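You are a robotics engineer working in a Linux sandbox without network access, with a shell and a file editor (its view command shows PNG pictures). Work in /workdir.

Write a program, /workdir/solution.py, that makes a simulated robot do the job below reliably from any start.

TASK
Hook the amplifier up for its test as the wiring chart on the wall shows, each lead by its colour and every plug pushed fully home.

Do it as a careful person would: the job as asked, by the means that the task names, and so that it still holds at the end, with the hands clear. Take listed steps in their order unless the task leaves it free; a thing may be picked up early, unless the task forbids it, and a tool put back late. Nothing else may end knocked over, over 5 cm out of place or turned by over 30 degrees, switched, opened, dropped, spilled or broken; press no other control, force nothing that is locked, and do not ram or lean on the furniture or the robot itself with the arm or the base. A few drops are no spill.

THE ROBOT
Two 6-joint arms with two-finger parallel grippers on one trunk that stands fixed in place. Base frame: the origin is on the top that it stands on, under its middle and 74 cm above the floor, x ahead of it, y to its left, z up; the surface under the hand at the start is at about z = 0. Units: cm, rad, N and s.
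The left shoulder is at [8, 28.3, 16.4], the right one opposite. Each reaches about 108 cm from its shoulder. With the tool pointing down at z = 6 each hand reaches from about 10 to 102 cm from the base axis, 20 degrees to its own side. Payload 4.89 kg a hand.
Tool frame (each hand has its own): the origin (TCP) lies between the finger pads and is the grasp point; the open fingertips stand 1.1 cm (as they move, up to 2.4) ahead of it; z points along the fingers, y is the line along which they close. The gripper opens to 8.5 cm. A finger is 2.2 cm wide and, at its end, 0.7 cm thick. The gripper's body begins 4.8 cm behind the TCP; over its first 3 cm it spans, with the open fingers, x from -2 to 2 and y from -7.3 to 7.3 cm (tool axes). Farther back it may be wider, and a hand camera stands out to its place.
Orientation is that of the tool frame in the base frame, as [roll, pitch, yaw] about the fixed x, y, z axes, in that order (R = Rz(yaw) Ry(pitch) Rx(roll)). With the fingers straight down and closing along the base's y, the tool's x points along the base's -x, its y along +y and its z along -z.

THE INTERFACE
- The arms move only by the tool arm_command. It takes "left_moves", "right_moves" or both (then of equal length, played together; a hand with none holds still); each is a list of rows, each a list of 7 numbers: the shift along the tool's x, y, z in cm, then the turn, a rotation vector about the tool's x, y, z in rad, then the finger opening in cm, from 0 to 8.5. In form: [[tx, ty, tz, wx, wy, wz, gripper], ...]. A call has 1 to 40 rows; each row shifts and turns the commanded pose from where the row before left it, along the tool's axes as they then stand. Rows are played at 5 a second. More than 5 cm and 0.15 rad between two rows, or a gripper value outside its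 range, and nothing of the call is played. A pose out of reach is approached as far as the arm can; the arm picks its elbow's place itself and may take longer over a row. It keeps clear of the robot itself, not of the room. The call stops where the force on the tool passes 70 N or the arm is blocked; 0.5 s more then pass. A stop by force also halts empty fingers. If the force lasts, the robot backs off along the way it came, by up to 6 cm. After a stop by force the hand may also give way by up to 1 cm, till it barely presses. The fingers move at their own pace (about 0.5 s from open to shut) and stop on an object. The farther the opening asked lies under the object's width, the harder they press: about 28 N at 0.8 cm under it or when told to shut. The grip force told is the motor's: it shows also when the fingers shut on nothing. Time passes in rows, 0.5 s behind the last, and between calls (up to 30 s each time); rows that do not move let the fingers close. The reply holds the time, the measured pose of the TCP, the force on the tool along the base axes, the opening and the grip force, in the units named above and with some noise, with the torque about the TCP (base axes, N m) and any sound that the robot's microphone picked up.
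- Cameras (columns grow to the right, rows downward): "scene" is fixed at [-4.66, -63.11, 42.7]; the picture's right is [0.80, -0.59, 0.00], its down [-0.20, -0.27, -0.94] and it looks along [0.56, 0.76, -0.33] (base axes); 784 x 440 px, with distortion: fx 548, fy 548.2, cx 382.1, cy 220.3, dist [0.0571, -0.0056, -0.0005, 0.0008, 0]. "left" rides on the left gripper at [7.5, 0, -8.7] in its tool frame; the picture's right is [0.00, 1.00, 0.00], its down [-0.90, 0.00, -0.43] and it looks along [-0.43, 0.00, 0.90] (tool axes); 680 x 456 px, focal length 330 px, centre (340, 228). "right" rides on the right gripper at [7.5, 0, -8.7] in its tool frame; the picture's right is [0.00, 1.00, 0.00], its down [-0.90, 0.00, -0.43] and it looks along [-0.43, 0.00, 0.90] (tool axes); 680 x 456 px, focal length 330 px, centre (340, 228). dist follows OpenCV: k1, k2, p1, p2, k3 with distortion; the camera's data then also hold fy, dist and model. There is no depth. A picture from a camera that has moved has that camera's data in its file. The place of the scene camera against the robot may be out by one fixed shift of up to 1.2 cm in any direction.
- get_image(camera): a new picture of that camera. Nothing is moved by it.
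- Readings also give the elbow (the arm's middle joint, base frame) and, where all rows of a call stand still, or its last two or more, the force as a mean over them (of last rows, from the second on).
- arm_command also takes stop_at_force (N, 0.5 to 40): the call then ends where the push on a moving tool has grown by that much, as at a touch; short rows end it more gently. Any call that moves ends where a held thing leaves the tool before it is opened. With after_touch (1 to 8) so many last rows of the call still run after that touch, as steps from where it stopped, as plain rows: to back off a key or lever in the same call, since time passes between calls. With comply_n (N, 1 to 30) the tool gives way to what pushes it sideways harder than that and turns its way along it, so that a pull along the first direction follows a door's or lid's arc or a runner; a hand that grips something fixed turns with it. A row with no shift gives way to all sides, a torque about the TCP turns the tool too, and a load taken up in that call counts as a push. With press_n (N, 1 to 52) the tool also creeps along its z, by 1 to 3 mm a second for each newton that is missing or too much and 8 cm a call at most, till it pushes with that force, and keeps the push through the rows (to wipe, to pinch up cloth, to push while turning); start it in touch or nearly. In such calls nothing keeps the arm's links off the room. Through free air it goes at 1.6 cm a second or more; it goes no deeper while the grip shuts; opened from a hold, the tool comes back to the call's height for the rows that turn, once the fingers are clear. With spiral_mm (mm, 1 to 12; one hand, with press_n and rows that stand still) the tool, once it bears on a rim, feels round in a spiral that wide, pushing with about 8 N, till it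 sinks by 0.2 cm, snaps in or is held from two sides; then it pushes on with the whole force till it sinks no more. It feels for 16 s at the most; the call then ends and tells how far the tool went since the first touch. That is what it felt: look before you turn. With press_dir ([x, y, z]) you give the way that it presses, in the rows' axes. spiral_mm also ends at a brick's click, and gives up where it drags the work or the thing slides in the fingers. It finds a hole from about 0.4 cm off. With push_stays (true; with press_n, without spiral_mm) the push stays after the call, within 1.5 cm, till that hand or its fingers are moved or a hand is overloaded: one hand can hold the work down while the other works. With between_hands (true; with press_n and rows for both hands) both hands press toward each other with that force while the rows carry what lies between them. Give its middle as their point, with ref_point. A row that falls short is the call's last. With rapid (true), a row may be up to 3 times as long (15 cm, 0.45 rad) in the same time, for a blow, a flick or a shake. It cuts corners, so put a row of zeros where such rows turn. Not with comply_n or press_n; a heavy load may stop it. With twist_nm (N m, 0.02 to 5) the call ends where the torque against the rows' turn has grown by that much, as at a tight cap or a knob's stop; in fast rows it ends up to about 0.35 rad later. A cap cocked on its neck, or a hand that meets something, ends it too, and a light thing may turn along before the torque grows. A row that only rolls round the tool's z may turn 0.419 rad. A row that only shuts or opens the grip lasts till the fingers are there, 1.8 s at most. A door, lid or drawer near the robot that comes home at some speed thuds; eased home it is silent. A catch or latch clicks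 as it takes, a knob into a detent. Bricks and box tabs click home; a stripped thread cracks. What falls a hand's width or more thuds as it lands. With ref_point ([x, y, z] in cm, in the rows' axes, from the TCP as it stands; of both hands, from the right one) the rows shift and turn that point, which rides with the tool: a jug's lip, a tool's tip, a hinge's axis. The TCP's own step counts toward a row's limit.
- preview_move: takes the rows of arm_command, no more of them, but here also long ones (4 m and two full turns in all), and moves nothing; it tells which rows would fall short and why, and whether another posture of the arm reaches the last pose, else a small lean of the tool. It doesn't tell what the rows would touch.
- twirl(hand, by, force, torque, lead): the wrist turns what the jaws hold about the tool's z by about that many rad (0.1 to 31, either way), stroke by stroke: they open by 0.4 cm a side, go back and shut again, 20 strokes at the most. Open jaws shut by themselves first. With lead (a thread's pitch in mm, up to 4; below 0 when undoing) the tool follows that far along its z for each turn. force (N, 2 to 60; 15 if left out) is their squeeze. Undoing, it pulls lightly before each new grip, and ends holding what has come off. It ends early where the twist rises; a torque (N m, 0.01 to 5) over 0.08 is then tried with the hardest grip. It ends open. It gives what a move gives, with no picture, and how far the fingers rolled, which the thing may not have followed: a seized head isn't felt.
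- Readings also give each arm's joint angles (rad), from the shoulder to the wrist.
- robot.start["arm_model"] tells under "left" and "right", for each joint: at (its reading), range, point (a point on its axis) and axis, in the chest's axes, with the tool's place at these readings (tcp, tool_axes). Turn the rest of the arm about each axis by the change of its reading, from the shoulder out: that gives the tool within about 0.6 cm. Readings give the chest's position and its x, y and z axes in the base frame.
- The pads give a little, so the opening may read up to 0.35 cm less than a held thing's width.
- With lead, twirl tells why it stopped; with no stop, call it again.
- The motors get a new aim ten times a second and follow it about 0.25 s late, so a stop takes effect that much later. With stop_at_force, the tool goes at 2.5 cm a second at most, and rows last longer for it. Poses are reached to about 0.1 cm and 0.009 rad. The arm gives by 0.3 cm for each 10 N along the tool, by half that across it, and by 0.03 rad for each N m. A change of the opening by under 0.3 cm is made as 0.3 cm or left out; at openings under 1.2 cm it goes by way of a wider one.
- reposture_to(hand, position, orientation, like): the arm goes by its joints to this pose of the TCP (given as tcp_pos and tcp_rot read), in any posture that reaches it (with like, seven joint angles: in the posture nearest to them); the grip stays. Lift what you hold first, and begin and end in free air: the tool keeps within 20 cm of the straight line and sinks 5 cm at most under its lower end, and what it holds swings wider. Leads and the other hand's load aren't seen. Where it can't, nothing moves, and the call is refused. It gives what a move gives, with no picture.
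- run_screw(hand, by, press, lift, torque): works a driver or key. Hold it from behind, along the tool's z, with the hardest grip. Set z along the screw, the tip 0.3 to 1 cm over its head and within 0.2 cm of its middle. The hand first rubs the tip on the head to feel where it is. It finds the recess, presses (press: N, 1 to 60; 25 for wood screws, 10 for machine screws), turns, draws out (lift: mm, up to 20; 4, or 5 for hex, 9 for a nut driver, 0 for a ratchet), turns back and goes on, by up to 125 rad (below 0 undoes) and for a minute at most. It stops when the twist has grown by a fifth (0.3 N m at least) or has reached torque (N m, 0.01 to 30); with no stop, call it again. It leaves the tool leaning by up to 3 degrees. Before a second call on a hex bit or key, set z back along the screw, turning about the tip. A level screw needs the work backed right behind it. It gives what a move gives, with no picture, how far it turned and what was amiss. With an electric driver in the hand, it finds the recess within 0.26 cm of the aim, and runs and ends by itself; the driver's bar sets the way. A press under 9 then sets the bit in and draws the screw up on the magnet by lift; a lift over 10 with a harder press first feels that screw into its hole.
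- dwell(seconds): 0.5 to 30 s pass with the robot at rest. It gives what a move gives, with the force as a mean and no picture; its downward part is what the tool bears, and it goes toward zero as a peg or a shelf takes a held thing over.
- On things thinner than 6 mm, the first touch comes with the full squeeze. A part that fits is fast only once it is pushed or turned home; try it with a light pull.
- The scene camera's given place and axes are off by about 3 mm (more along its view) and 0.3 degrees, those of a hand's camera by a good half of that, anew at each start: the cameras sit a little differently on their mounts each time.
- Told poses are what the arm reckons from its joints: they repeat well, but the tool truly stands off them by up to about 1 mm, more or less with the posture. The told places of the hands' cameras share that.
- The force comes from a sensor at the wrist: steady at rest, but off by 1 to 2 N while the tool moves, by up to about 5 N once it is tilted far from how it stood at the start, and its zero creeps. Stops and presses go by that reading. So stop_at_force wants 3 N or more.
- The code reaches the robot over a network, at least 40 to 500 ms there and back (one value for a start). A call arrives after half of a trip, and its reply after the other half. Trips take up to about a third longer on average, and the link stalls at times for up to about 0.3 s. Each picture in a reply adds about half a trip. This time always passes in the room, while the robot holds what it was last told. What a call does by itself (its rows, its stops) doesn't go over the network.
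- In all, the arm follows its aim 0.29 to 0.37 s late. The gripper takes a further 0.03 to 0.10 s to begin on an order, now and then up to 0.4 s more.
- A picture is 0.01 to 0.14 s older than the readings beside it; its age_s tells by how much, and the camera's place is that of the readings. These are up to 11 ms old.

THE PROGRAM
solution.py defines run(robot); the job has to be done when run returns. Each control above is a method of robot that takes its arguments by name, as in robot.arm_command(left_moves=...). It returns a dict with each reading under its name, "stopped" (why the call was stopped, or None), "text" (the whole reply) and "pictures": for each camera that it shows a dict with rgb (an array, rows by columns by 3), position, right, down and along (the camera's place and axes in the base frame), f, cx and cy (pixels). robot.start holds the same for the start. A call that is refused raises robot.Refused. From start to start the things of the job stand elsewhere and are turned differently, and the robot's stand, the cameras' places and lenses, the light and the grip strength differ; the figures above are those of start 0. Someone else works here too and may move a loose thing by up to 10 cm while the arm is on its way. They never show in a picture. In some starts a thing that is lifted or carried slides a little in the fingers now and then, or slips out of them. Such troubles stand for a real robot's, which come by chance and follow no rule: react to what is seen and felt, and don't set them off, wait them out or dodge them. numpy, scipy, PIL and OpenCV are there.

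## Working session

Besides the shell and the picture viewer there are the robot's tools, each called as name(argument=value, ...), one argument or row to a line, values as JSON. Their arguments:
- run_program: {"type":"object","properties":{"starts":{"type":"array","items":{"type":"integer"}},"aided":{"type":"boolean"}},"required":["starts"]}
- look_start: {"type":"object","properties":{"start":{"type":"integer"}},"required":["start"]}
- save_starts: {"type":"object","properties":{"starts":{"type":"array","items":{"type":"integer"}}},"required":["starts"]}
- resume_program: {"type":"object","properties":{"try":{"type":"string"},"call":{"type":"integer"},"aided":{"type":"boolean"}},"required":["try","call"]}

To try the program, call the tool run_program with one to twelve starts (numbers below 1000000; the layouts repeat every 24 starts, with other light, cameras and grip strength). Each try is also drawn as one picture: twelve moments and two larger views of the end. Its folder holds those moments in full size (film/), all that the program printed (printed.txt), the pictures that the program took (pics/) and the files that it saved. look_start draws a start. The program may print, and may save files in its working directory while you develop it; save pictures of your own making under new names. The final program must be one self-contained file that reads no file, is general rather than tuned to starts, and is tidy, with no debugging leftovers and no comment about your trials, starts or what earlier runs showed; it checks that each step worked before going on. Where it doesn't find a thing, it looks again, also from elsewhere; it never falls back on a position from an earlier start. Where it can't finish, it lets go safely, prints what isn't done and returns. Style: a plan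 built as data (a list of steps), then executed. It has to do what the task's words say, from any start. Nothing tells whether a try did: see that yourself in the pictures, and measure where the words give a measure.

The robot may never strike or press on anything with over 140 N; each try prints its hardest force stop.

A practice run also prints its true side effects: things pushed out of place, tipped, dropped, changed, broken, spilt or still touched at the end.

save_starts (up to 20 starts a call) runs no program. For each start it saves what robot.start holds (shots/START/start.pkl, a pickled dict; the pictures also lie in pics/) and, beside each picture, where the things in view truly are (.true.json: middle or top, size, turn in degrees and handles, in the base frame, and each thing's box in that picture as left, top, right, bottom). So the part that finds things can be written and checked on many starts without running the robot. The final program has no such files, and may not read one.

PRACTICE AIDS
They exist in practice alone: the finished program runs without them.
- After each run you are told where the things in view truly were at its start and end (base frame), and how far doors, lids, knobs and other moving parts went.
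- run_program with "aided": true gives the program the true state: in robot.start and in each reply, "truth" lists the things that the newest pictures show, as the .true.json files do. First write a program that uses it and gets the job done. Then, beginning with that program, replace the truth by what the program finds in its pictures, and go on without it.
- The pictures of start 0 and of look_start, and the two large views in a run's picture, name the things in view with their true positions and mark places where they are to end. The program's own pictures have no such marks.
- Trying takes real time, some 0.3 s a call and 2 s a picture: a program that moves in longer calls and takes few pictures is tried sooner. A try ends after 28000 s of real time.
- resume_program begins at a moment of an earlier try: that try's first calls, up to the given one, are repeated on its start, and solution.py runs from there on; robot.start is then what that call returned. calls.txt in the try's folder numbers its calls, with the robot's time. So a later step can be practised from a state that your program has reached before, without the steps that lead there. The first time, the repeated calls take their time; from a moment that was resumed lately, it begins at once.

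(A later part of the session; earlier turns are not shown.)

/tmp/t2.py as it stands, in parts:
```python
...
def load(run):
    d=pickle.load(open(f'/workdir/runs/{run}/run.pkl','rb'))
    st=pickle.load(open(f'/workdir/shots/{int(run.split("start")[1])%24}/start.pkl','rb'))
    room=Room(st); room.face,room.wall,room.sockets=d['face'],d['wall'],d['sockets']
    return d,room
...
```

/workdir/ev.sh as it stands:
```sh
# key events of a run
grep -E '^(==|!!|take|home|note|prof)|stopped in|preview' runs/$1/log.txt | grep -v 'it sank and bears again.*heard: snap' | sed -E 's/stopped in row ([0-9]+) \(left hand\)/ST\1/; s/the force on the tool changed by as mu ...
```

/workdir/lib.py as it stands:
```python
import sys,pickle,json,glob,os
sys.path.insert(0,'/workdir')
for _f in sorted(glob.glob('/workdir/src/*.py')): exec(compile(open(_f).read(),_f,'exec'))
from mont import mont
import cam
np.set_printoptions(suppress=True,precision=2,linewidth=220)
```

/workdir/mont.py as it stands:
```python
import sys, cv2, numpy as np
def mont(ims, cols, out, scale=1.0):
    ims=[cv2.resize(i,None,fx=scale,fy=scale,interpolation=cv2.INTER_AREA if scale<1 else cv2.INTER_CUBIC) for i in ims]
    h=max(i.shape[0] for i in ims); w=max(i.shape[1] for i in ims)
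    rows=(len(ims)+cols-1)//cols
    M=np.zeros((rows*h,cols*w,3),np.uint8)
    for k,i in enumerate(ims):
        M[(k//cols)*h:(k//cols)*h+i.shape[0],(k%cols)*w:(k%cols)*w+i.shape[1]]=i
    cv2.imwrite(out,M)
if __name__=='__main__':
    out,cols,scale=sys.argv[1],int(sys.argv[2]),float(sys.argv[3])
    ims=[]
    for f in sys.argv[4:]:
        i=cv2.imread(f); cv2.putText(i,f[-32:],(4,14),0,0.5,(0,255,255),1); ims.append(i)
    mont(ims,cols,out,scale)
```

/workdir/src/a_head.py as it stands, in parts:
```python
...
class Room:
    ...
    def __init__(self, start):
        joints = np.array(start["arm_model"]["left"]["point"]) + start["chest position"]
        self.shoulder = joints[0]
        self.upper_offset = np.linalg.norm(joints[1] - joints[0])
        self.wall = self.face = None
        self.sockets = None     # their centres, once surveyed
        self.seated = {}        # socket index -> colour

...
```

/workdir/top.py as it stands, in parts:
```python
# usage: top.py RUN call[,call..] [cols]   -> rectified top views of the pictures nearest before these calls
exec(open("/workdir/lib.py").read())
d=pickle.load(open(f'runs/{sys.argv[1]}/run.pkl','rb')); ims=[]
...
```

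run_program(
  starts=[0,7,3,13,5,19],
  aided=true,
)

```text
start 0: the program ran to its end; ended at 653 s after 553 calls; force stops 0; side effects: none; picture: runs/011_start0/film.png
truly, at the start (base frame, cm): blue patch lead middle [21.3, 30.9, 0.3]; blue plug middle [33.3, 33.2, 0.8], turned 89.0 degrees; blue plug middle [33.2, 28.4, 0.8], turned 89.0 degrees; white patch lead middle [30.3, 39.3, 0.3]; white plug middle [38.2, 47.3, 0.6], turned 127.0 degrees; white plug middle [41.1, 43.4, 0.6], turned 127.0 degrees; red patch lead middle [28.9, 3.6, 0.3]; red plug middle [38.0, 10.4, 0.6], turned 115.0 degrees; red plug middle [40.0, 6.1, 0.6], turned 115.0 degrees; black patch lead middle [30.7, 21.6, 0.3]; black plug middle [41.6, 24.2, 0.6], turned 91.0 degrees; black plug middle [41.6, 19.4, 0.6], turned 91.0 degrees; yellow patch lead middle [25.2, -23.1, 0.3]; yellow plug middle [35.1, -17.3, 0.6], turned 108.0 degrees; yellow plug middle [36.6, -21.8, 0.6], turned 108.0 degrees; green patch lead middle [29.7, -6.9, 0.3]
truly, at the end (base frame, cm): blue patch lead middle [36.2, 36.6, 2.1]; blue plug middle [47.0, 47.7, 4.0], turned 90.0 degrees; blue plug middle [47.0, 27.5, 4.0], turned 90.0 degrees; white patch lead middle [36.3, 33.4, 2.0]; white plug middle [46.2, 39.3, 4.0], turned 90.0 degrees; white plug middle [46.2, 22.7, 4.0], turned 89.0 degrees; red patch lead middle [35.6, 25.9, 2.1]; red plug middle [46.2, 34.3, 4.0], turned 90.0 degrees; red plug middle [46.2, 17.9, 4.0], turned 89.0 degrees; black patch lead middle [35.7, 4.7, 2.0]; black plug middle [46.0, 13.1, 4.0], turned 90.0 degrees; black plug middle [46.0, -3.9, 4.0], turned 89.0 degrees; yellow patch lead middle [36.2, -2.4, 2.1]; yellow plug middle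 [46.2, 8.3, 4.0], turned 91.0 degrees; yellow plug middle [46.2, -12.9, 4.0], turned 90.0 degrees; green patch lead middle [37.2, -9.2, 2.2]
seated 12 home 12 real 954

start 7: the program ran to its end; ended at 1188 s after 910 calls; force stops 0; side effects: none; picture: runs/011_start7/film.png
truly, at the start (base frame, cm): blue patch lead middle [28.8, 55.3, 0.8]; blue plug middle [40.6, 52.0, 0.8], turned 62.0 degrees; blue plug middle [38.3, 47.8, 0.8], turned 62.0 degrees; white patch lead middle [19.3, 56.8, 0.3]; white plug middle [30.3, 59.6, 0.6], turned 92.0 degrees; white plug middle [30.5, 54.8, 0.6], turned 92.0 degrees; red patch lead middle [28.9, 23.2, 0.3]; red plug middle [39.2, 28.2, 0.6], turned 104.0 degrees; red plug middle [40.3, 23.5, 0.6], turned 104.0 degrees; black patch lead middle [29.3, 39.6, 0.3]; black plug middle [40.5, 39.7, 0.6], turned 78.0 degrees; black plug middle [39.5, 35.0, 0.6], turned 78.0 degrees; yellow patch lead middle [18.3, 4.4, 0.4]; yellow plug middle [29.6, 4.2, 0.6], turned 78.0 degrees; yellow plug middle [28.7, -0.4, 0.6], turned 76.0 degrees; green patch lead middle [26.8, 8.8, 0.3]
truly, at the end (base frame, cm): blue patch lead middle [36.0, 52.5, 2.1]; blue plug middle [47.0, 42.5, 4.0], turned 90.0 degrees; white patch lead middle [35.6, 46.0, 2.0]; white plug middle [46.2, 37.7, 4.0], turned 90.0 degrees; red patch lead middle [35.7, 40.6, 2.0]; red plug middle [46.2, 32.9, 4.0], turned 90.0 degrees; black patch lead middle [38.1, 23.7, 2.8]; black plug middle [46.0, 28.1, 4.0], turned 90.0 degrees; black plug middle [46.0, 11.1, 4.0], turned 89.0 degrees; yellow patch lead middle [36.2, 12.9, 2.1]; yellow plug middle [46.2, 23.3, 4.0], turned 90.0 degrees; yellow plug middle [46.2, 2.1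, 4.0], turned 90.0 degrees; green patch lead middle [37.3, 5.8, 1.9]; green plug middle [47.0, 18.5, 4.0], turned 90.0 degrees; green plug middle [47.0, -7.3, 4.0], turned 90.0 degrees; rocker block middle [41.4, -23.0, 1.0], turned -94.0 degrees
seated 12 home 12 real 1308

start 3: the program ran to its end; ended at 646 s after 556 calls; force stops 0; side effects: none; picture: runs/011_start3/film.png
truly, at the start (base frame, cm): blue patch lead middle [23.9, 37.9, 0.4]; blue plug middle [35.1, 33.8, 0.8], turned 57.0 degrees; blue plug middle [32.9, 29.2, 0.8], turned 54.0 degrees; white patch lead middle [25.2, 38.3, 0.4]; white plug middle [35.2, 43.9, 0.6], turned 105.0 degrees; white plug middle [36.5, 39.2, 0.6], turned 106.0 degrees; red patch lead middle [31.1, 15.3, 0.3]; red plug middle [42.2, 12.4, 0.6], turned 63.0 degrees; red plug middle [40.0, 8.1, 0.6], turned 63.0 degrees; black patch lead middle [30.5, 27.7, 0.4]; black plug middle [41.1, 24.3, 0.6], turned 60.0 degrees; black plug middle [38.8, 20.1, 0.6], turned 60.0 degrees; yellow patch lead middle [29.9, -12.9, 0.3]; yellow plug middle [41.1, -11.1, 0.6], turned 87.0 degrees; yellow plug middle [40.9, -15.9, 0.6], turned 87.0 degrees; green patch lead middle [19.6, 1.5, 0.3]
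truly, at the end (base frame, cm): blue patch lead middle [36.0, 37.8, 2.3]; blue plug middle [47.0, 47.7, 4.0], turned 90.0 degrees; blue plug middle [47.0, 27.5, 4.0], turned 90.0 degrees; white patch lead middle [37.7, 31.2, 2.3]; white plug middle [46.2, 22.7, 4.0], turned 89.0 degrees; white plug middle [46.2, 39.3, 4.0], turned 90.0 degrees; red patch lead middle [35.7, 25.8, 2.0]; red plug middle [46.2, 34.3, 4.0], turned 90.0 degrees; red plug middle [46.2, 17.9, 4.0], turned 90.0 degrees; black patch lead middle [38.2, 9.0, 2.8]; black plug middle [46.0, 13.1, 4.0], turned 89.0 degrees; black plug middle [46.0, -3.9, 4.0], turned 89.0 degrees; yellow patch lead middle [36.7, -3.6, 2.1]; yellow plug middle [46.2, 8.3, 4.0], turned 91.0 degrees; yellow plug middle [46.2, -12.9, 4.0], turned 90.0 degrees; green patch lead middle [37.3, -8.4, 2.5]
seated 12 home 12 real 935

start 13: the program ran to its end; ended at 730 s after 604 calls; force stops 0; side effects: none; picture: runs/011_start13/film.png
truly, at the start (base frame, cm): blue patch lead middle [23.8, 41.5, 0.3]; blue plug middle [34.9, 46.5, 0.8], turned 103.0 degrees; blue plug middle [36.0, 41.8, 0.8], turned 103.0 degrees; white patch lead middle [25.3, 54.0, 0.3]; white plug middle [36.2, 57.5, 0.6], turned 96.0 degrees; white plug middle [36.6, 52.7, 0.6], turned 96.0 degrees; red patch lead middle [18.5, 20.2, 0.3]; red plug middle [29.3, 23.8, 0.6], turned 97.0 degrees; red plug middle [29.9, 19.0, 0.6], turned 97.0 degrees; black patch lead middle [25.5, 27.4, 0.3]; black plug middle [35.2, 31.2, 0.6], turned 113.0 degrees; black plug middle [37.1, 26.9, 0.6], turned 113.0 degrees; yellow patch lead middle [16.8, -3.1, 0.3]; yellow plug middle [28.2, -2.4, 0.6], turned 81.0 degrees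; yellow plug middle [27.5, -7.1, 0.6], turned 81.0 degrees; green patch lead middle [18.6, 5.0, 0.3]
truly, at the end (base frame, cm): blue patch lead middle [31.1, 47.4, 2.0]; blue plug middle [42.0, 37.5, 4.0], turned 90.0 degrees; white patch lead middle [30.7, 41.2, 1.9]; white plug middle [41.2, 32.7, 4.0], turned 90.0 degrees; red patch lead middle [33.4, 32.7, 2.9]; red plug middle [40.7, 27.8, 3.9], turned -120.0 degrees; black patch lead middle [32.8, 19.0, 2.4]; black plug middle [41.0, 23.1, 4.0], turned 90.0 degrees; black plug middle [40.9, 6.2, 4.0], turned 88.0 degrees; yellow patch lead middle [31.2, 7.9, 2.1]; yellow plug middle [41.2, 18.3, 4.0], turned 90.0 degrees; yellow plug middle [41.2, -2.9, 4.0], turned 90.0 degrees; green patch lead middle [32.2, 0.7, 1.9]; green plug middle [41.9, 13.5, 4.0], turned 90.0 degrees; green plug middle [42.0, -12.3, 4.0], turned 90.0 degrees; rocker block middle [36.4, -28.0, 1.0], turned -94.0 degrees
seated 12 home 11 real 1086

start 5: the program ran to its end; ended at 829 s after 535 calls; force stops 0; side effects: none; picture: runs/011_start5/film.png
truly, at the start (base frame, cm): blue patch lead middle [24.6, 37.1, 0.3]; blue plug middle [36.3, 39.9, 0.8], turned 96.0 degrees; blue plug middle [36.7, 35.2, 0.8], turned 92.0 degrees; white patch lead middle [24.5, 44.1, 0.4]; white plug middle [36.0, 49.3, 0.6], turned 107.0 degrees; white plug middle [34.7, 43.7, 0.6], turned 103.0 degrees; red patch lead middle [21.8, 3.9, 0.3]; red plug middle [32.8, 6.9, 0.6], turned 93.0 degrees; red plug middle [33.1, 2.1, 0.6], turned 93.0 degrees; black patch lead middle [23.4, 18.8, 0.3]; black plug middle [34.5, 20.1, 0.6], turned 84.0 degrees; black plug middle [34.1, 15.4, 0.6], turned 84.0 degrees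; yellow patch lead middle [15.4, -8.7, 0.4]; yellow plug middle [26.4, -11.1, 0.6], turned 67.0 degrees; yellow plug middle [24.7, -15.8, 0.6], turned 64.0 degrees; green patch lead middle [23.2, -5.3, 0.3]
truly, at the end (base frame, cm): blue patch lead middle [33.4, 37.0, 2.7]; blue plug middle [41.9, 27.5, 4.0], turned 90.0 degrees; blue plug middle [42.0, 47.7, 4.0], turned 90.0 degrees; white patch lead middle [30.7, 31.5, 1.8]; white plug middle [41.2, 39.3, 4.0], turned 91.0 degrees; white plug middle [41.2, 22.7, 4.0], turned 90.0 degrees; red patch lead middle [30.7, 25.3, 2.2]; red plug middle [41.2, 34.3, 4.0], turned 90.0 degrees; red plug middle [41.2, 17.9, 4.0], turned 90.0 degrees; black patch lead middle [30.7, 5.0, 1.8]; black plug middle [41.0, 13.1, 4.0], turned 91.0 degrees; black plug middle [41.0, -3.9, 4.0], turned 89.0 degrees; yellow patch lead middle [32.1, -2.1, 3.7]; yellow plug middle [41.1, -12.9, 4.0], turned 89.0 degrees; yellow plug middle [41.2, 8.3, 4.0], turned 90.0 degrees; green patch lead middle [32.7, -9.2, 3.1]
seated 12 home 12 real 1091

start 19: the program ran to its end; ended at 840 s after 571 calls; force stops 0; side effects: none; picture: runs/011_start19/film.png
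truly, at the start (base frame, cm): blue patch lead middle [27.0, 31.4, 0.6]; blue plug middle [33.4, 40.6, 0.8], turned 126.0 degrees; blue plug middle [39.3, 36.9, 0.7], turned 122.0 degrees; white patch lead middle [25.4, 50.7, 0.3]; white plug middle [36.7, 52.2, 0.6], turned 85.0 degrees; white plug middle [36.3, 47.4, 0.6], turned 85.0 degrees; red patch lead middle [27.4, 7.6, 0.3]; red plug middle [37.6, 12.7, 0.6], turned 104.0 degrees; red plug middle [38.8, 8.1, 0.6], turned 104.0 degrees; black patch lead middle [26.8, 28.5, 0.3]; black plug middle [37.5, 24.7, 0.6], turned 57.0 degrees; black plug middle [34.6, 20.7, 0.6], turned 58.0 degrees; yellow patch lead middle [30.6, -15.1, 0.3]; yellow plug middle [40.9, -10.2, 0.6], turned 103.0 degrees; yellow plug middle [42.0, -14.9, 0.6], turned 103.0 degrees; green patch lead middle [26.1, -4.6, 0.3]
truly, at the end (base frame, cm): blue patch lead middle [36.3, 41.7, 2.4]; blue plug middle [47.0, 32.5, 4.0], turned -90.0 degrees; blue plug middle [47.0, 52.7, 4.0], turned 90.0 degrees; white patch lead middle [35.5, 36.1, 1.7]; white plug middle [45.8, 44.3, 4.0], turned 90.0 degrees; white plug middle [46.2, 27.7, 4.0], turned 90.0 degrees; red patch lead middle [35.5, 30.4, 2.6]; red plug middle [46.2, 39.3, 4.0], turned 90.0 degrees; red plug middle [46.2, 22.9, 4.0], turned 90.0 degrees; black patch lead middle [35.7, 10.0, 1.9]; black plug middle [46.0, 18.1, 3.9], turned 90.0 degrees; black plug middle [46.0, 1.1, 4.0], turned 90.0 degrees; yellow patch lead middle [36.2, 2.6, 2.0]; yellow plug middle [46.2, 13.3, 4.0], turned 90.0 degrees; yellow plug middle [46.2, -7.9, 3.9], turned 89.0 degrees; green patch lead middle [37.2, -4.1, 2.1]
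seated 12 home 11 real 1062
```

```bash
cd /workdir; for s in 0 7 3 13 5 19; do echo "## $s"; grep ^prof runs/011_start$s/log.txt | sed -E 's/^prof //' | python -c "
import sys
for l in sys.stdin:
    w=l.split(); P=[x.split(':') for x in w[1:-3]]
    k=[i for i,p in enumerate(P) if float(p[1].strip('*'))>3]
    k=max(0,(k[0] if k else 0)-1)
    print(w[0][:3],' '.join(f'{float(a):.1f}:{b}' for a,b in P[k:-1]).replace('0.','.'),'|',w[-2],w[-1])
"; done
```

```text
## 0
bla -.8:3 -.7:4 -.6:5 -.4:8 -.2:9 -.1:9* .0:10 | 0.17 0.01
bla -.7:3 -.6:6 -.5:10 -.4:12 -.4:16 -.3:20 .0:16 .1:18* .1:21 | 0.26 0.02
whi -1.4:3 -1.2:5 -1.1:7 -1.0:6 -.9:8 -.8:11 -.8:16 -.7:21 -.5:23 -.4:24 -.1:20* .1:20 | 0.34 0.02
whi -.8:3 -.8:4 -.5:3 -.4:6 -.3:8 -.1:9 .1:10* .2:12 | 0.43 0.01
blu -2.8:-0 -2.6:4 -2.5:1 -2.2:1 -2.0:0 -1.9:1 -1.7:3 -1.6:4 -1.3:4 -1.1:4 -1.0:7 -.9:10 -.7:12 -.5:12 -.4:12 -.1:12 .1:11* .2:14 | 0.17 0.01
blu -1.9:3 -1.7:5 -1.6:7 -1.4:7 -1.2:8 -1.1:9 -1.0:14 -.9:16 -.8:19 -.5:17 -.3:17 -.1:17 .0:17 .2:19* .3:20 | 0.25 0.02
red -1.2:0 -1.2:4 -1.1:5 -.9:5 -.8:8 -.6:6 -.4:10 -.4:14 -.3:17 -.2:18 .1:18* .2:20 | 0.17 0.02
red -1.2:2 -1.2:8 -.5:8 -.5:12 -.5:19 -.5:24 -.2:24 -.1:27 .2:19* .3:23 | 0.17 0.02
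yel -1.3:0 -1.1:4 -1.0:3 -.9:3 -.7:4 -.6:5 -.4:8 -.3:11 -.0:9 .0:10* .1:14 | 0.17 0.02
yel -1.1:2 -1.1:4 -.9:5 -.8:5 -.6:7 -.5:10 -.5:12 -.4:15 -.0:12* .0:16 | 0.17 0.02
gre -2.7:3 -2.7:4 -2.4:3 -2.3:2 -2.0:2 -1.9:3 -1.7:5 -1.5:5 -1.3:6 -1.1:6 -1.1:11 -.9:12 -.8:16 -.7:17 -.5:16 -.3:16 -.1:15 .1:16* .2:16 | 0.26 0.02
gre -2.7:1 -2.7:7 -2.4:2 -2.2:2 -2.0:2 -1.9:3 -1.7:6 -1.5:6 -1.4:6 -1.2:6 -1.1:9 -1.0:12 -.9:15 -.8:18 -.5:14 -.3:14 -.1:14 .1:14* .2:16 | 0.26 0.01
## 7
gre -1.9:3 -1.8:4 -1.6:7 -1.5:9 -1.3:10 -1.2:12 -1.2:16 -1.0:18 -.9:22 -.8:25 -.6:23 -.4:24 -.2:25 -.0:25 .2:26* .3:27 | 0.26 0.03
gre -1.9:2 -1.8:4 -1.7:6 -1.5:6 -1.3:6 -1.1:8 -1.1:11 -1.0:15 -.9:19 -.7:18 -.5:17 -.3:17 -.1:16 .1:18* .1:22 | 0.26 0.02
bla -.8:2 -.7:4 -.6:8 -.5:11 -.4:14 -.3:17 -.0:14* .1:15 | 0.17 0.01
bla -1.0:-0 -.8:4 -.7:6 -.7:9 -.6:12 -.5:15 -.4:19 -.3:23 .0:16* .1:21 | 0.17 0.02
blu -1.9:0 -1.8:5 -1.7:8 -1.6:12 -1.3:11 -1.2:10 -1.0:12 -1.0:18 -.8:23 -.8:25 -.7:29 -.4:28 -.2:25 -.0:26 .1:27 .3:28 .5:29* .5:34 | 0.25 0.03
blu -1.9:2 -1.7:5 -1.5:4 -1.3:4 -1.1:4 -1.0:8 -.9:12 -.8:16 -.5:13 -.4:14 -.2:13 .0:13 .2:14* .2:19 | 0.26 0.01
whi -.5:2 -.4:5 -.3:9 -.1:9 .1:9* .1:12 | 0.09 0.00
whi -1.1:3 -1.0:5 -.8:6 -.6:7 -.5:12 -.4:15 -.3:19 -.1:16 .1:17* .1:21 | 0.17 0.02
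red -.5:3 -.4:7 -.3:9 -.0:9 .1:9* .1:14 | 0.17 0.01
red -1.1:3 -1.0:5 -.8:6 -.6:7 -.5:11 -.4:15 -.4:19 -.1:17 .1:19* .1:24 | 0.17 0.02
yel -.9:3 -.8:4 -.6:5 -.4:8 -.3:11 -.2:12 -.0:12* .1:11 | 0.17 0.01
yel -.8:3 -.6:5 -.5:9 -.4:10 -.1:11 .0:12* .0:14 | 0.17 0.01
## 3
gre -1.9:3 -1.8:6 -1.8:10 -1.5:8 -1.3:8 -1.2:11 -1.1:15 -1.0:19 -.9:23 -.9:25 -.5:19 -.4:21 -.1:21 .0:21 .2:22* .3:23 | 0.25 0.03
gre -1.8:2 -1.7:5 -1.5:4 -1.3:4 -1.1:5 -1.0:7 -.9:11 -.8:13 -.5:10 -.4:10 -.1:10 .1:10* .2:13 | 0.26 0.01
bla -.8:2 -.7:4 -.6:5 -.5:9 -.4:12 -.3:15 .0:12* .1:14 | 0.17 0.01
bla -.6:3 -.4:6 -.3:9 -.2:13 -.1:18 -.1:21 .3:16* .3:18 | 0.18 0.02
blu -2.1:1 -1.9:4 -1.8:6 -1.6:6 -1.4:6 -1.2:6 -1.1:11 -1.0:16 -.9:19 -.6:15 -.4:16 -.2:16 .0:16* .1:17 | 0.17 0.02
blu -1.9:1 -1.8:4 -1.6:7 -1.4:6 -1.3:6 -1.1:9 -1.0:11 -.9:14 -.8:17 -.6:17 -.4:17 -.1:18 .1:18 .2:17* .3:23 | 0.25 0.02
whi -1.1:2 -.9:5 -.8:8 -.5:7 -.5:10 -.4:14 -.3:19 -.3:22 -.1:25 .1:25 .4:19 .6:21* .6:23 | 0.17 0.03
whi -.9:2 -.7:4 -.5:2 -.4:5 -.3:8 -.2:11 .1:10* .2:11 | 0.17 0.01
red -.7:3 -.5:4 -.4:8 -.3:11 -.3:16 -.0:14 .2:14* .2:19 | 0.16 0.01
red -1.3:3 -1.3:7 -1.1:5 -.9:7 -.7:6 -.6:8 -.5:12 -.5:16 -.4:21 -.3:24 -.2:26 .0:26 .4:21 .5:24* .6:27 | 0.16 0.03
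yel -.9:3 -.8:7 -.6:6 -.5:9 -.4:11 -.3:15 -.3:19 -.2:23 -.0:25 .1:25 .4:23 .6:22* .6:26 | 0.18 0.03
yel -.6:3 -.6:5 -.4:8 -.3:9 -.1:10* .0:10 | 0.25 0.01
## 13
gre -2.9:2 -2.8:4 -2.6:2 -2.4:1 -2.2:1 -2.0:2 -1.9:5 -1.8:8 -1.6:9 -1.4:8 -1.2:8 -1.2:15 -1.1:16 -1.0:20 -.9:23 -.5:18 -.3:18 -.1:19 .1:18* .1:19 | 0.26 0.02
gre -1.9:3 -1.8:5 -1.6:4 -1.4:4 -1.2:4 -1.1:8 -1.1:11 -1.0:14 -.9:18 -.4:12 -.3:12 -.1:12 .1:12* .1:17 | 0.25 0.01
bla -.7:3 -.7:4 -.6:6 -.5:9 -.4:14 -.3:17 -.1:17 .1:16* .1:20 | 0.17 0.01
bla -.5:3 -.4:5 -.3:8 -.2:12 -.1:16 .1:16 .3:17* .3:20 | 0.17 0.01
whi -1.1:2 -1.1:5 -.9:4 -.8:8 -.6:6 -.5:10 -.4:14 -.3:18 -.1:17 .2:17* .2:20 | 0.17 0.02
whi -1.2:2 -1.1:8 -.3:10 -.2:14 .1:11* .2:11 | 0.17 0.01
blu -2.9:1 -2.8:6 -2.8:9 -1.1:8 -1.0:10 -.9:14 -.7:13 -.5:15 -.4:16 -.2:18 -.0:18 .1:19* .2:23 | 0.08 0.06
blu -2.8:1 -2.7:6 -2.5:2 -2.3:2 -2.0:1 -1.9:4 -1.8:6 -1.6:5 -1.4:6 -1.2:7 -1.1:10 -1.0:15 -.9:18 -.6:15 -.4:14 -.2:15 .0:15* .1:18 | 0.17 0.01
red -1.2:2 -1.1:6 -.8:4 -.6:4 -.5:6 -.4:8 -.3:11 -.1:10 .2:10* .2:15 | 0.17 0.01
red -1.3:1 -1.2:4 -1.2:9 -.6:9 -.5:13 -.5:19 -.5:25 -.5:30 -.4:34 -.3:36 -.1:38 | 0.17 0.06
red -.6:3 -.5:7 -.5:11 -.4:17 -.3:23 -.3:28 -.3:35 -.3:42 -.3:45 -.3:52 | 0.00 0.04
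yel -1.2:2 -1.1:8 -.9:5 -.8:8 -.6:6 -.5:10 -.4:15 -.3:19 -.2:23 .1:18* .2:21 | 0.17 0.01
yel -1.2:3 -1.2:9 -.3:8 -.2:12 .0:10* .2:10 | 0.17 0.01
## 5
bla -.8:2 -.7:4 -.6:6 -.5:8 -.4:12 -.1:12 .0:11* .1:14 | 0.17 0.01
bla -.8:1 -.7:4 -.6:5 -.5:8 -.4:10 -.3:14 -.2:20 .1:16* .2:17 | 0.17 0.02
whi -1.0:2 -.8:4 -.7:4 -.5:5 -.4:8 -.2:10 -.1:11 .1:11* .1:14 | 0.08 0.01
whi -1.1:2 -1.1:8 -1.1:15 -.4:3 -.4:10 -.2:13 -.0:13 .2:12* .3:14 | 0.34 0.03
blu -2.7:1 -2.7:4 -2.7:9 -2.7:14 -2.1:1 -1.9:3 -1.8:8 -1.7:11 -1.6:13 -1.3:12 -1.2:13 -1.0:17 -1.0:20 -.8:23 -.8:27 -.5:23 -.2:20 -.1:21 .1:24 .3:25* .4:28 | 0.16 0.03
blu -2.9:2 -2.9:9 -1.9:9 -1.9:16 -1.6:12 -1.4:12 -1.4:17 -1.1:16 -1.1:20 -1.0:22 -.8:27 -.5:22 -.3:21 -.1:20 -.0:23* .0:28 | 0.17 0.02
red -1.3:3 -1.2:7 -1.1:4 -.9:4 -.7:4 -.5:7 -.4:8 -.3:11 -.1:10* .1:12 | 0.17 0.01
red -1.5:2 -1.4:5 -1.4:8 -1.3:14 -.5:8 -.5:12 -.3:10 -.0:11* -.0:17 | 0.17 0.03
gre -2.7:1 -2.6:4 -2.5:2 -2.3:2 -2.1:2 -1.9:2 -1.8:5 -1.7:8 -1.6:11 -1.4:11 -1.3:11 -1.0:11 -1.0:16 -.9:21 -.8:25 -.7:27 -.5:25 -.3:26 -.1:25 .1:27 .3:29 .4:28* .4:32 | 0.25 0.03
gre -3.1:1 -3.0:7 -3.0:10 -1.8:8 -1.5:7 -1.4:6 -1.4:12 -1.4:17 -1.0:13 -.8:13 -.6:13 -.4:13 -.2:14* -.1:15 | 0.26 0.02
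yel -1.2:2 -1.0:4 -.9:6 -.7:6 -.6:8 -.5:11 -.4:14 -.3:15 -.0:15* .1:18 | 0.17 0.01
yel -1.3:1 -1.3:4 -1.3:9 -.8:6 -.7:10 -.6:13 -.6:18 -.6:24 -.6:29 .1:18 .1:22* .1:24 | 0.17 0.03
## 19
bla -.9:0 -.9:4 -.7:5 -.6:8 -.5:10 -.4:13 -.3:15 .1:11* .1:13 | 0.17 0.01
bla -.7:3 -.6:4 -.4:7 -.2:10 -.1:10 .1:9* .1:13 | 0.17 0.01
whi -1.4:1 -1.3:6 -1.0:2 -.9:4 -.7:4 -.6:7 -.5:10 -.5:15 -.3:16 -.0:14 .2:14* .2:18 | 0.17 0.02
whi -1.1:1 -1.1:4 -1.1:9 -1.0:16 -1.0:20 -.9:25 -.7:27 -.0:7 .1:11 .1:19 .2:23 .2:26 .5:26 .7:26 | 0.17 0.03
whi -.6:1 -.4:4 -.4:8 -.4:16 -.3:20 -.3:28 -.3:33 -.3:41 -.3:46 -.3:54 | -0.00 0.04
blu -1.8:2 -1.7:6 -1.6:8 -1.5:10 -1.2:11 -1.0:10 -1.0:16 -.8:18 -.7:21 -.7:23 -.4:22 -.2:22 -.0:22 .2:21 .3:22* .5:25 | 0.25 0.02
blu -3.0:0 -3.0:4 -3.0:8 -2.9:10 -1.1:9 -1.1:12 -.9:16 -.7:13 -.5:13 -.3:13 -.1:13* .1:12 | 0.25 0.04
red -1.0:3 -.9:5 -.8:7 -.6:6 -.5:10 -.4:15 -.3:19 -.3:22 -.1:26 .0:26 .2:27 .3:28 .7:21* .8:24 | 0.17 0.03
red -1.6:2 -1.6:8 -1.6:12 -.7:9 -.7:12 -.6:16 -.3:13 -.1:14* -.1:19 | 0.25 0.02
gre -2.9:1 -2.8:6 -2.7:5 -2.4:2 -2.3:2 -2.0:2 -1.9:6 -1.9:9 -1.7:12 -1.5:14 -1.4:14 -1.3:15 -1.1:16 -1.1:24 -1.0:25 -.8:28 -.7:30 -.4:26 -.2:24 .0:23 .2:25 .4:25 .6:26* .6:30 | 0.26 0.03
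gre -2.1:3 -2.0:5 -1.9:7 -1.7:8 -1.5:8 -1.3:8 -1.3:14 -1.1:17 -1.1:18 -.8:18 -.6:17 -.5:18 -.3:18 -.1:19* .0:19 | 0.25 0.02
yel -1.1:3 -.9:5 -.8:7 -.6:6 -.5:10 -.4:12 -.3:17 -.3:23 -.2:26 -.0:26 .1:27 .3:28 .7:23* .8:25 | 0.17 0.03
yel -1.4:1 -1.4:5 -1.2:3 -1.1:5 -1.0:7 -.8:6 -.7:8 -.7:13 -.7:17 -.4:18 -.3:18 -.2:21 .1:18* .3:18 | 0.26 0.02
```

```bash
cd /workdir; sh ev.sh 011_start13 150 | grep -v ^prof; echo; sh ev.sh 011_start19 150 | grep -v ^prof | sed -n 1,22p
```

```text
note order ('green', 'black', 'white', 'blue', 'red', 'yellow')
== clear_way green after call 35
take aside [47] yellow(29.3,-2.5,-9;0.82) cost 0.4 clut 0.00 ang [-9.  5.  0.] at [27.3 -2.2] to [23.6 -2.3]
== connect green after call 58
take insert 8 [61] green(31.1,6.3,-6;0.85) cost 0.1 clut 0.00 ang [-6. 15.  0.] at [28.7  6.5] to [39.9 13.5]
== connect green after call 96
take insert 11 [99] green(30.5,0.7,-44;0.85) cost 0.1 clut 0.00 ang [-44.  15.   0.] at [28.8  2.3] to [ 39.9 -12.3]
== clear_way black after call 134
take aside [146] red(31.0,19.2,6;0.82) cost 0.4 clut 0.01 ang [6. 5. 0.] at [29. 19.] to [30.6 16.2]
take aside [160] red(30.5,24.1,6;0.79) cost 3.2 clut 0.27 ang [-5.  5.  0.] at [28.8 24. ] to [31.  12.8]
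== connect black after call 172
take insert 9 [175] black(37.8,27.2,20;0.80) cost 0.3 clut 0.00 ang [20. 10.  0.] at [35.7 26.5] to [40.   6.1]
== connect black after call 200
take insert 6 [203] black(36.0,31.9,68;0.76) cost 0.3 clut 0.00 ang [68. 10.  0.] at [35.2 29.9] to [40.  23.1]
== clear_way white after call 229
take aside [241] blue(35.2,46.6,12;0.84) cost 0.7 clut 0.00 ang [12.  0.  0.] at [33.4 46.2] to [35.8 45.6]
== connect white after call 252
take insert 4 [255] white(37.8,52.8,5;0.78) cost 0.7 clut 0.05 ang [ 5. 10.  0.] at [35.6 52.6] to [40.  32.7]
== connect white after call 282
take insert 1 [285] white(37.0,57.6,54;0.80) cost 0.6 clut 0.03 ang [54. 10.  0.] at [35.7 55.9] to [40.  49.3]
  [301] t=363 (6) n=5 {'press_n': 8, 'spiral_mm': 7} [39.71 49.25  6.03] F [-2.5, 0.2, 0.6] o 1.2 ST5: it sank and bears again, or is held from two si
== clear_way blue after call 308
== connect blue after call 317
take insert 3 [320] blue(36.3,42.0,11;0.83) cost 0.8 clut 0.00 ang [11.  5.  4.] at [34.  41.4] to [39.8 37.5]
  [336] t=403 (10) n=5 {'press_n': 8, 'spiral_mm': 7} [38.73 37.47  5.92] F [-0.5, 0.2, 0.3] o 1.48 ST5: it sank and bears again, or is held from two 
== connect blue after call 349
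take insert 0 [352] blue(37.6,45.8,1;0.85) cost 0.7 clut 0.00 ang [ 1. 10. -4.] at [35.4 45.9] to [40.  57.5]
== clear_way red after call 386
== connect red after call 395
take insert 2 [398] red(32.6,16.4,15;0.82) cost 0.5 clut 0.01 ang [15. 10.  0.] at [30.4 15.8] to [40.  44.3]
== connect red after call 424
take aside [430] red(32.0,16.6,-88;0.53) cost 4.9 clut 0.62 ang [-76.   5.   0.] at [31.9 18.6] to [28.6 18.1]
  [438] t=525 (10) n=13 {'stop_at_force': 9.0} [28.94 17.86  8.93] F [2.5, -3.2, -1.1] o 1.17 ST13: force
  [440] t=529 (8) n=4 {'stop_at_force': 11.0} [29.9  16.66 13.04] F [3.8, -3.8, -3.5] o 1.17 ST4: force
  [442] t=530 (3) n=1 {'stop_at_force': 11.0} [29.85 16.79 13.31] F [5.4, -6.9, -6.5] o 1.17 ST1: force
  [446] t=534 (6) n=1 {'stop_at_force': 13.0} [29.13 17.5  11.12] F [4.0, -5.3, -3.4] o 1.17 ST1: force
!! move_aside the lead is caught
!! connect the lead is caught
== connect red after call 449
take aside [452] red(30.5,15.7,-43;0.72) cost 8.6 clut 1.11 ang [-43.   5.   0.] at [29.3 16.8] to [29.  13.2]
  [456] t=546 (6) n=13 {'stop_at_force': 8} [29.3  16.75  2.83] F [-1.5, -0.2, 3.7] o 2.31 ST13: force
take insert 5 [470] red(31.3,13.8,-33;0.75) cost 1.3 clut 0.18 ang [-33.  10.   0.] at [29.1 15.2] to [39.7 27.9]
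  [486] t=595 (14) n=5 {'press_n': 8, 'spiral_mm': 7} [39.04 27.86  5.59] F [-1.8, 0.1, 0.0] o 1.2 ST5: it sank and bears again, or is held from two s
note press 5
== clear_way yellow after call 517
== connect yellow after call 526
take insert 7 [529] yellow(25.7,-2.4,-4;0.82) cost 0.3 clut 0.00 ang [-4. 10.  0.] at [23.5 -2.3] to [40.  18.3]
== connect yellow after call 556
take insert 10 [559] yellow(28.0,-7.2,-77;0.82) cost 2.8 clut 0.33 ang [-77.  10.   0.] at [27.5 -5.1] to [40.  -2.9]
  [576] t=706 (11) n=5 {'press_n': 8, 'spiral_mm': 7} [39.71 -2.93  6.19] F [-2.1, 0.8, 0.4] o 1.2 ST5: it sank and bears again, or is held from two s

note order ('black', 'white', 'blue', 'red', 'green', 'yellow')
== clear_way black after call 35
== connect black after call 44
take insert 9 [47] black(35.8,20.1,-32;0.78) cost 0.3 clut 0.00 ang [-32.  10.   0.] at [33.9 21.2] to [45.1  1.2]
== connect black after call 71
take insert 6 [74] black(40.9,25.5,56;0.76) cost 0.3 clut 0.00 ang [56. 10.  0.] at [39.7 23.7] to [45.1 18.2]
== clear_way white after call 98
take aside [110] blue(33.6,41.2,47;0.85) cost 2.0 clut 0.00 ang [47.  0.  0.] at [32.4 39.9] to [38.9 32.3]
== connect white after call 121
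take insert 4 [124] white(37.5,47.3,-5;0.83) cost 1.0 clut 0.05 ang [-5. 10. -4.] at [35.3 47.7] to [45.1 27.8]
== connect white after call 152
take insert 1 [155] white(37.9,52.6,62;0.82) cost 0.5 clut 0.03 ang [62. 10.  0.] at [36.9 50.6] to [45.1 44.4]
note press 1
== clear_way blue after call 205
== connect blue after call 214
take insert 0 [217] blue(39.4,37.2,43;0.84) cost 0.9 clut 0.00 ang [43. 15.  0.] at [37.7 35.6] to [45.  52.1]
== connect blue after call 254
take aside [257] blue(41.3,30.3,-28;0.85) cost 7.5 clut 0.71 ang [-28.   5.   0.] at [39.9 31.1] to [40.1 33.1]
take insert 3 [275] blue(43.9,32.2,-12;0.85) cost 0.1 clut 0.00 ang [-12.  15.   0.] at [41.6 32.7] to [44.9 32.6]
  [291] t=432 (7) n=5 {'press_n': 8, 'spiral_mm': 7} [43.81 32.43  6.01] F [-2.3, 0.2, 0.0] o 1.49 ST5: it sank and bears again, or is held from two s
== clear_way red after call 302
== connect red after call 311
```

```bash
cd /workdir; cat > held.py <<'EOF'
# usage: held.py RUN -> crops of the held plug before each insertion
exec(open("/workdir/lib.py").read())
ims=[]
for run in sys.argv[1].split(','):
  d=pickle.load(open(f'runs/{run}/run.pkl','rb'))
  for n,pic,_ in d['log']:
    if pic['position'][2]<18 and pic['position'][0]>25 and abs(pic['right'][1])>0.8:
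        im=cv2.rotate(np.ascontiguousarray(pic['rgb'][130:400,250:430,::-1]),cv2.ROTATE_180)
        im=np.clip(im*1.3,0,255).astype(np.uint8)
        cv2.putText(im,f"{n}",(4,14),0,0.5,(0,255,255),1); ims.append(im)
mont(ims,int(sys.argv[2]),'v/t.png',float(sys.argv[3]))
EOF
python held.py 011_start13,011_start19 6 1.35; sed -n '/take insert 1 /,/== clear_way blue/p' runs/011_start19/log.txt | cut -c1-130 | sed -n '2,48p' | sed -E 's/left_mean.*//'
```

```text
  [158] t=238 (2) n=14  [36.89 50.7   9.06] F [-0.2, 0.1, -0.3] o 2.23 
  [159] t=241 (2) n=13 {'stop_at_force': 8} [36.9  50.67  2.63] F [-0.3, 0.4, 0.1] o 2.23 
  [160] t=243 (2) n=1  [36.9  50.68  2.63] F [-0.3, 0.6, -0.1] o 1.2  
  [161] t=246 (7) n=4 {'stop_at_force': 9.0} [36.87 50.65  9.05] F [-0.5, 0.3, -0.7] o 1.2 
  [163] t=251 (9) n=10 {'stop_at_force': 9.0} [43.08 44.5   9.14] F [-0.6, 0.8, -0.7] o 1.2 
  [164] t=253 (4) n=4 {'stop_at_force': 9.0} [43.11 44.39  5.9 ] F [-0.5, 0.6, -0.1] o 1.2 
  [165] pic
  [166] t=255 (2) n=1  [43.53 44.38  5.9 ] F [-0.6, 0.5, -0.4] o 1.2 
  [167] t=256 (2) n=1  [43.68 44.41  5.86] F [-0.3, 0.8, -0.4] o 1.2 
  [168] t=257 (1) n=1  [43.76 44.34  5.84] F [-0.2, 0.6, -0.4] o 1.2 
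  [169] t=258 (2) n=1  [44.01 44.35  5.86] F [-0.8, 0.3, -0.4] o 1.2 
  [170] t=260 (1) n=1  [44.04 44.36  5.85] F [-4.4, 0.0, 0.8] o 1.2 
  [171] t=261 (1) n=1  [44.05 44.36  5.86] F [-8.9, 1.2, 2.1] o 1.2 
  [172] t=262 (1) n=1  [44.08 44.36  5.79] F [-16.0, 2.1, 2.0] o 1.2 
  [173] t=263 (1) n=1  [44.13 44.36  5.76] F [-20.2, 1.8, 0.6] o 1.2 
  [174] t=264 (2) n=1  [44.22 44.36  5.69] F [-24.9, 2.0, 1.2] o 1.2 
  [175] t=266 (2) n=1  [44.37 44.36  5.61] F [-26.7, 1.6, -0.7] o 1.2 
  [176] t=267 (2) n=1  [45.07 44.26  5.72] F [-7.2, -2.6, -3.4] o 1.2 
  [177] t=268 (2) n=1  [45.21 44.26  5.75] F [-10.7, -2.8, -1.8] o 1.2 
  [178] t=269 (1) n=1  [45.22 44.26  5.76] F [-18.7, -3.6, -0.1] o 1.2 
  [179] t=270 (2) n=1  [45.3  44.26  5.78] F [-23.3, -2.8, 0.7] o 1.2 
  [180] t=272 (1) n=1  [45.34 44.26  5.78] F [-25.5, -2.5, 1.0] o 1.2 
  [181] t=273 (1) n=1  [45.55 44.24  5.75] F [-25.7, -1.7, 0.8] o 1.2 
  [182] t=274 (2) n=1  [45.77 44.25  5.73] F [-25.5, -1.3, 0.3] o 1.15 
  [183] t=275 (2) n=1  [45.76 44.26  5.72] F [-10.6, -3.2, -2.7] o 1.15 
prof white -1.42:0 -1.34:0 -1.09:1 -1.06:4 -1.05:9 -1.02:16 -0.97:20 -0.88:25 -0.73:27 -0.03:7 0.11:11 0.12:19 0.20:23 0.24:26 0.4
  [184] t=277 (2) n=1  [45.76 44.26  5.72] F [-0.8, 0.8, -0.1] o 2.35  
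  [185] t=279 (1) n=2  [45.86 44.38  9.19] F [-2.7, 1.5, -1.8] o 2.33 
note press 1
  [187] t=280 (1) n=2  [42.1  44.35  9.14] F [-0.6, -0.5, -0.7] o 2.35 
  [188] t=283 (2) n=8 {'stop_at_force': 6} [41.95 44.27  5.23] F [-0.8, 0.0, -0.3] o 2.35 
  [189] t=284 (2) n=1  [41.95 44.27  5.22] F [-0.7, 0.0, -0.1] o 0.91  
  [190] t=286 (2) n=1  [42.15 44.25  5.22] F [-0.5, 0.3, -0.5] o 0.91 
  [191] t=287 (2) n=1  [42.39 44.31  5.22] F [-1.1, -0.1, -0.3] o 0.91 
  [192] t=288 (2) n=1  [42.6  44.3   5.22] F [-0.9, 0.1, -0.2] o 0.91 
  [193] t=289 (1) n=1  [42.74 44.31  5.21] F [-1.1, -0.6, -0.1] o 0.91 
  [194] t=290 (1) n=1  [42.87 44.29  5.19] F [-3.9, -0.6, -0.1] o 0.91 
  [195] t=291 (1) n=1  [42.9  44.27  5.18] F [-8.0, -0.1, 1.3] o 0.89 
  [196] t=293 (1) n=1  [42.92 44.25  5.15] F [-15.8, 0.7, 2.2] o 0.89 
  [197] t=294 (1) n=1  [42.95 44.22  5.17] F [-19.7, -0.1, 1.6] o 0.91 
  [198] t=295 (1) n=1  [42.98 44.21  5.15] F [-28.2, -1.4, 3.6] o 0.91 
  [199] t=296 (1) n=1  [43.   44.19  5.13] F [-33.3, -2.2, 5.1] o 0.96 
  [200] t=297 (1) n=1  [43.02 44.21  5.13] F [-40.9, -1.3, 6.6] o 0.96 
  [201] t=299 (1) n=1  [43.01 44.18  5.11] F [-46.3, -2.5, 8.4] o 0.89 
  [202] t=300 (1) n=1  [43.02 44.18  5.12] F [-54.2, -1.7, 10.4] o 0.89 
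  [203] t=301 (2) n=1  [42.97 44.21  5.11] F [-19.8, -2.9, 2.1] o 0.89 
prof white -1.15:0 -0.91:1 -0.70:1 -0.56:1 -0.43:4 -0.40:8 -0.38:16 -0.35:20 -0.32:28 -0.30:33 -0.28:41 -0.29:46 -0.28:54 -0.33:20
```

View /workdir/v/t.png

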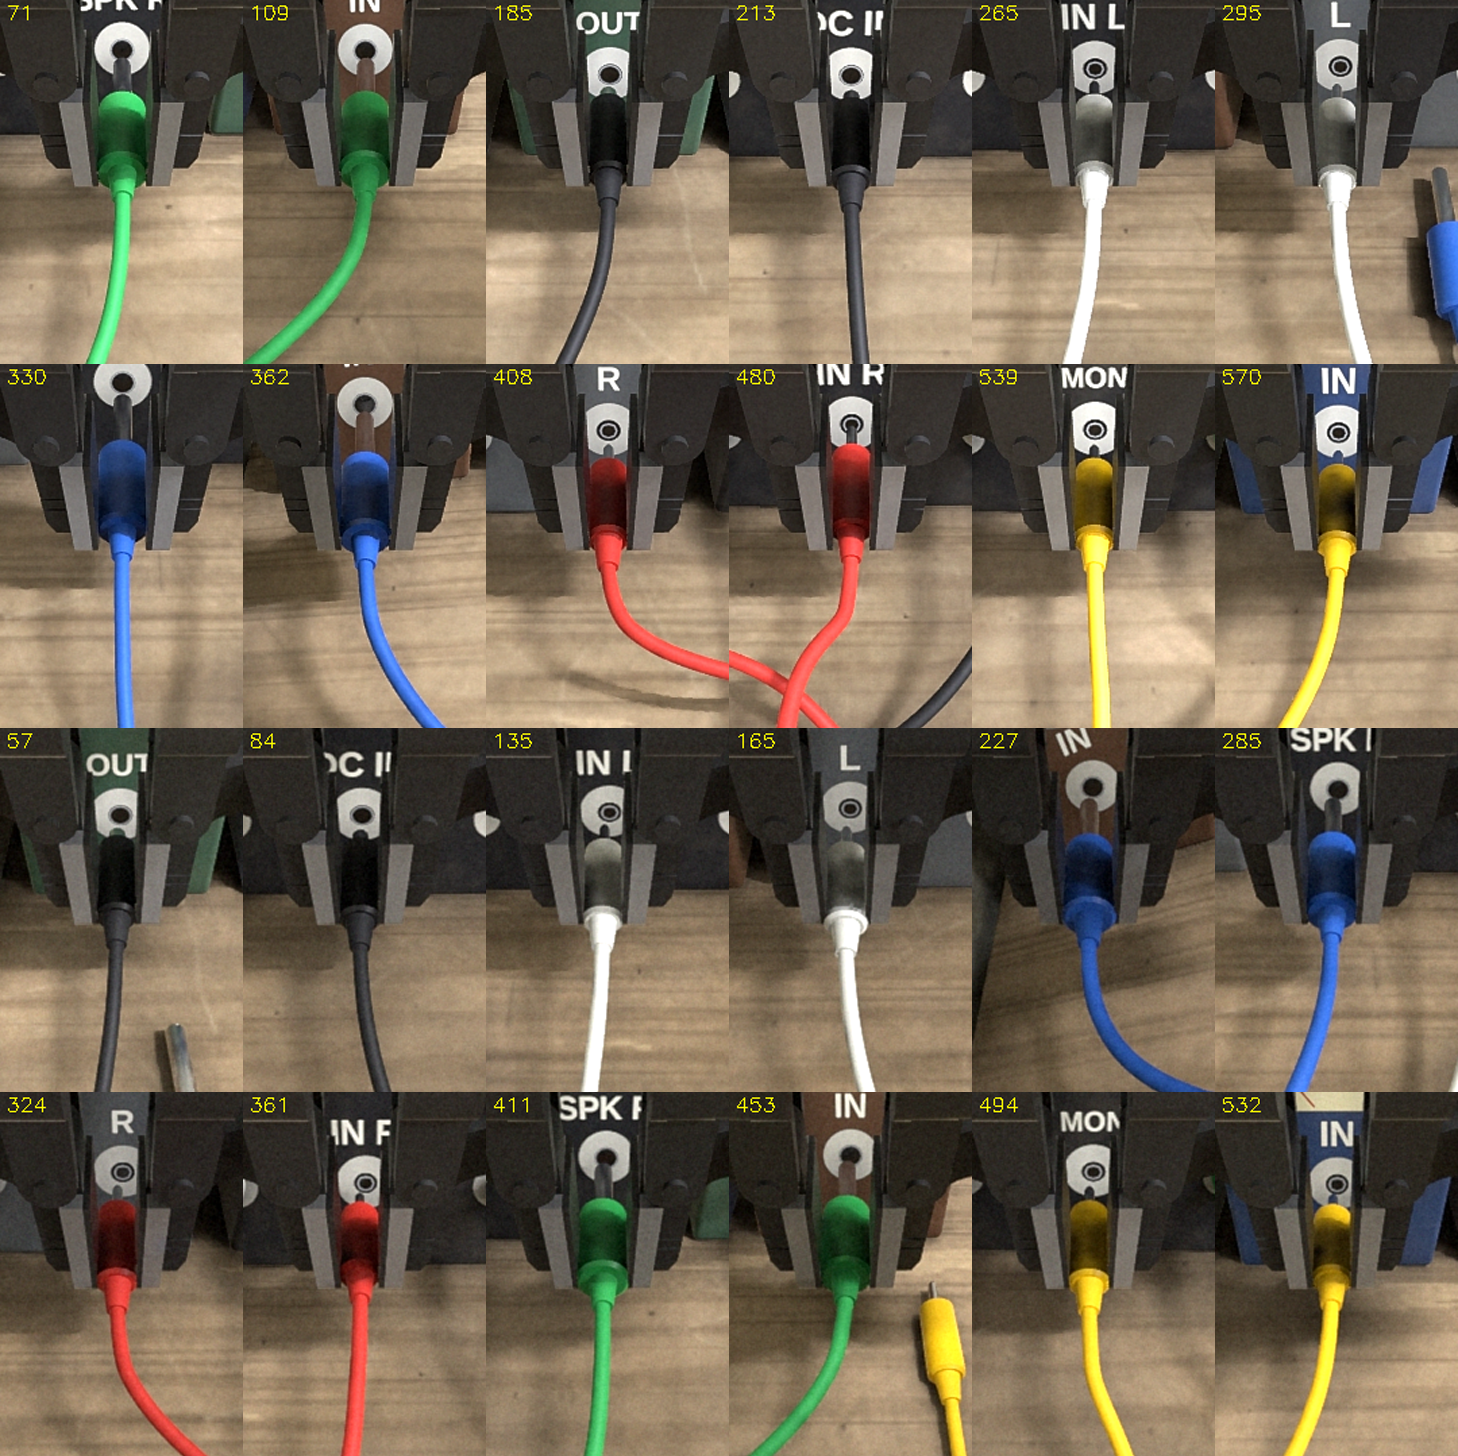

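```bash
cd /workdir; grep -h "stopped in row 5" runs/011_start*/log.txt | sed -E 's/.*\(left hand\): //' | cut -c1-60 | sort | uniq -c; grep -h "spiral" runs/011_start13/log.txt | head -2; tail -25 exp1.py; sed -n '/take insert 5 /,/note press/p' runs/011_start13/log.txt | cut -c1-100 | sed -n '16,34p' | sed -E 's/left_mean.*//'
```

```text
     12 it sank and bears again, or is held from two sides; the comm
  [301] t=363 (6) n=5 {'press_n': 8, 'spiral_mm': 7} [39.71 49.25  6.03] F [-2.5, 0.2, 0.6] o 1.2 stopped in row 5 (left hand): it sank and bears again, or is held from two sides; the comm left_mean force: [-6.63, 0.04, 1.96] the left tool went since the first touch: [0.84, -0.08, 0.08]
  [336] t=403 (10) n=5 {'press_n': 8, 'spiral_mm': 7} [38.73 37.47  5.92] F [-0.5, 0.2, 0.3] o 1.48 stopped in row 5 (left hand): it sank and bears again, or is held from two sides; the comm left_mean force: [-5.94, 0.17, 1.28] the left tool went since the first touch: [1.72, -0.07, 0.09]


def run(robot):
    np.set_printoptions(suppress=True,precision=2,linewidth=200)
    hand=Hand(robot,'left'); hand.grip=0.0
    p0=hand.pose.copy(); print(p0)
    def step(dx,tag=''):
        r=hand.play([list(tool_axes(p0)[0]*dx)+[0,0,0,hand.grip]]+[[0]*6+[hand.grip]]*2)
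        print(tag,hand.pose[:3]-p0[:3],round(hand.pose[4]-p0[4],3),r['left_force'],r['left_opening'],r.get('heard',''))
        return r
    step(0.4)
    for i in range(24):
        r=step(0.2)
        if r['left_force'][0]<-36 or hand.pose[0]-p0[0]>4.1: break
  [488] t=597 (1) n=1  [39.12 27.84  5.6 ] F [-13.0, 1.4, 3.3] o 1.2 
  [489] t=598 (1) n=1  [39.15 27.85  5.61] F [-18.7, 1.0, 5.2] o 1.2 
  [490] t=599 (1) n=1  [39.17 27.85  5.62] F [-25.4, 2.4, 7.0] o 1.2 
  [491] t=600 (1) n=1  [39.17 27.85  5.6 ] F [-29.6, 0.6, 8.2] o 1.2 
  [492] t=601 (1) n=1  [39.24 27.84  5.59] F [-33.8, -0.6, 9.7] o 1.2 
  [493] t=602 (1) n=1  [39.39 27.84  5.56] F [-35.5, 1.4, 10.2] o 1.2 
  [494] t=602 (2) n=1  [39.52 27.84  5.51] F [-38.1, 2.3, 7.6] o 1.2 
  [495] t=603 (1) n=1  [39.51 27.85  5.5 ] F [-14.7, -0.8, 2.5] o 1.2 
prof red -1.45:2 -1.27:1 -1.23:4 -1.23:9 -0.60:9 -0.53:13 -0.50:19 -0.48:25 -0.48:30 -0.41:34 -0.26:
  [496] t=605 (2) n=1  [39.51 27.85  5.49] F [-1.7, 1.2, 0.7] o 2.31  
  [497] t=606 (1) n=2  [39.71 27.89  9.1 ] F [-0.7, 0.7, 1.0] o 2.31 
note press 5
```

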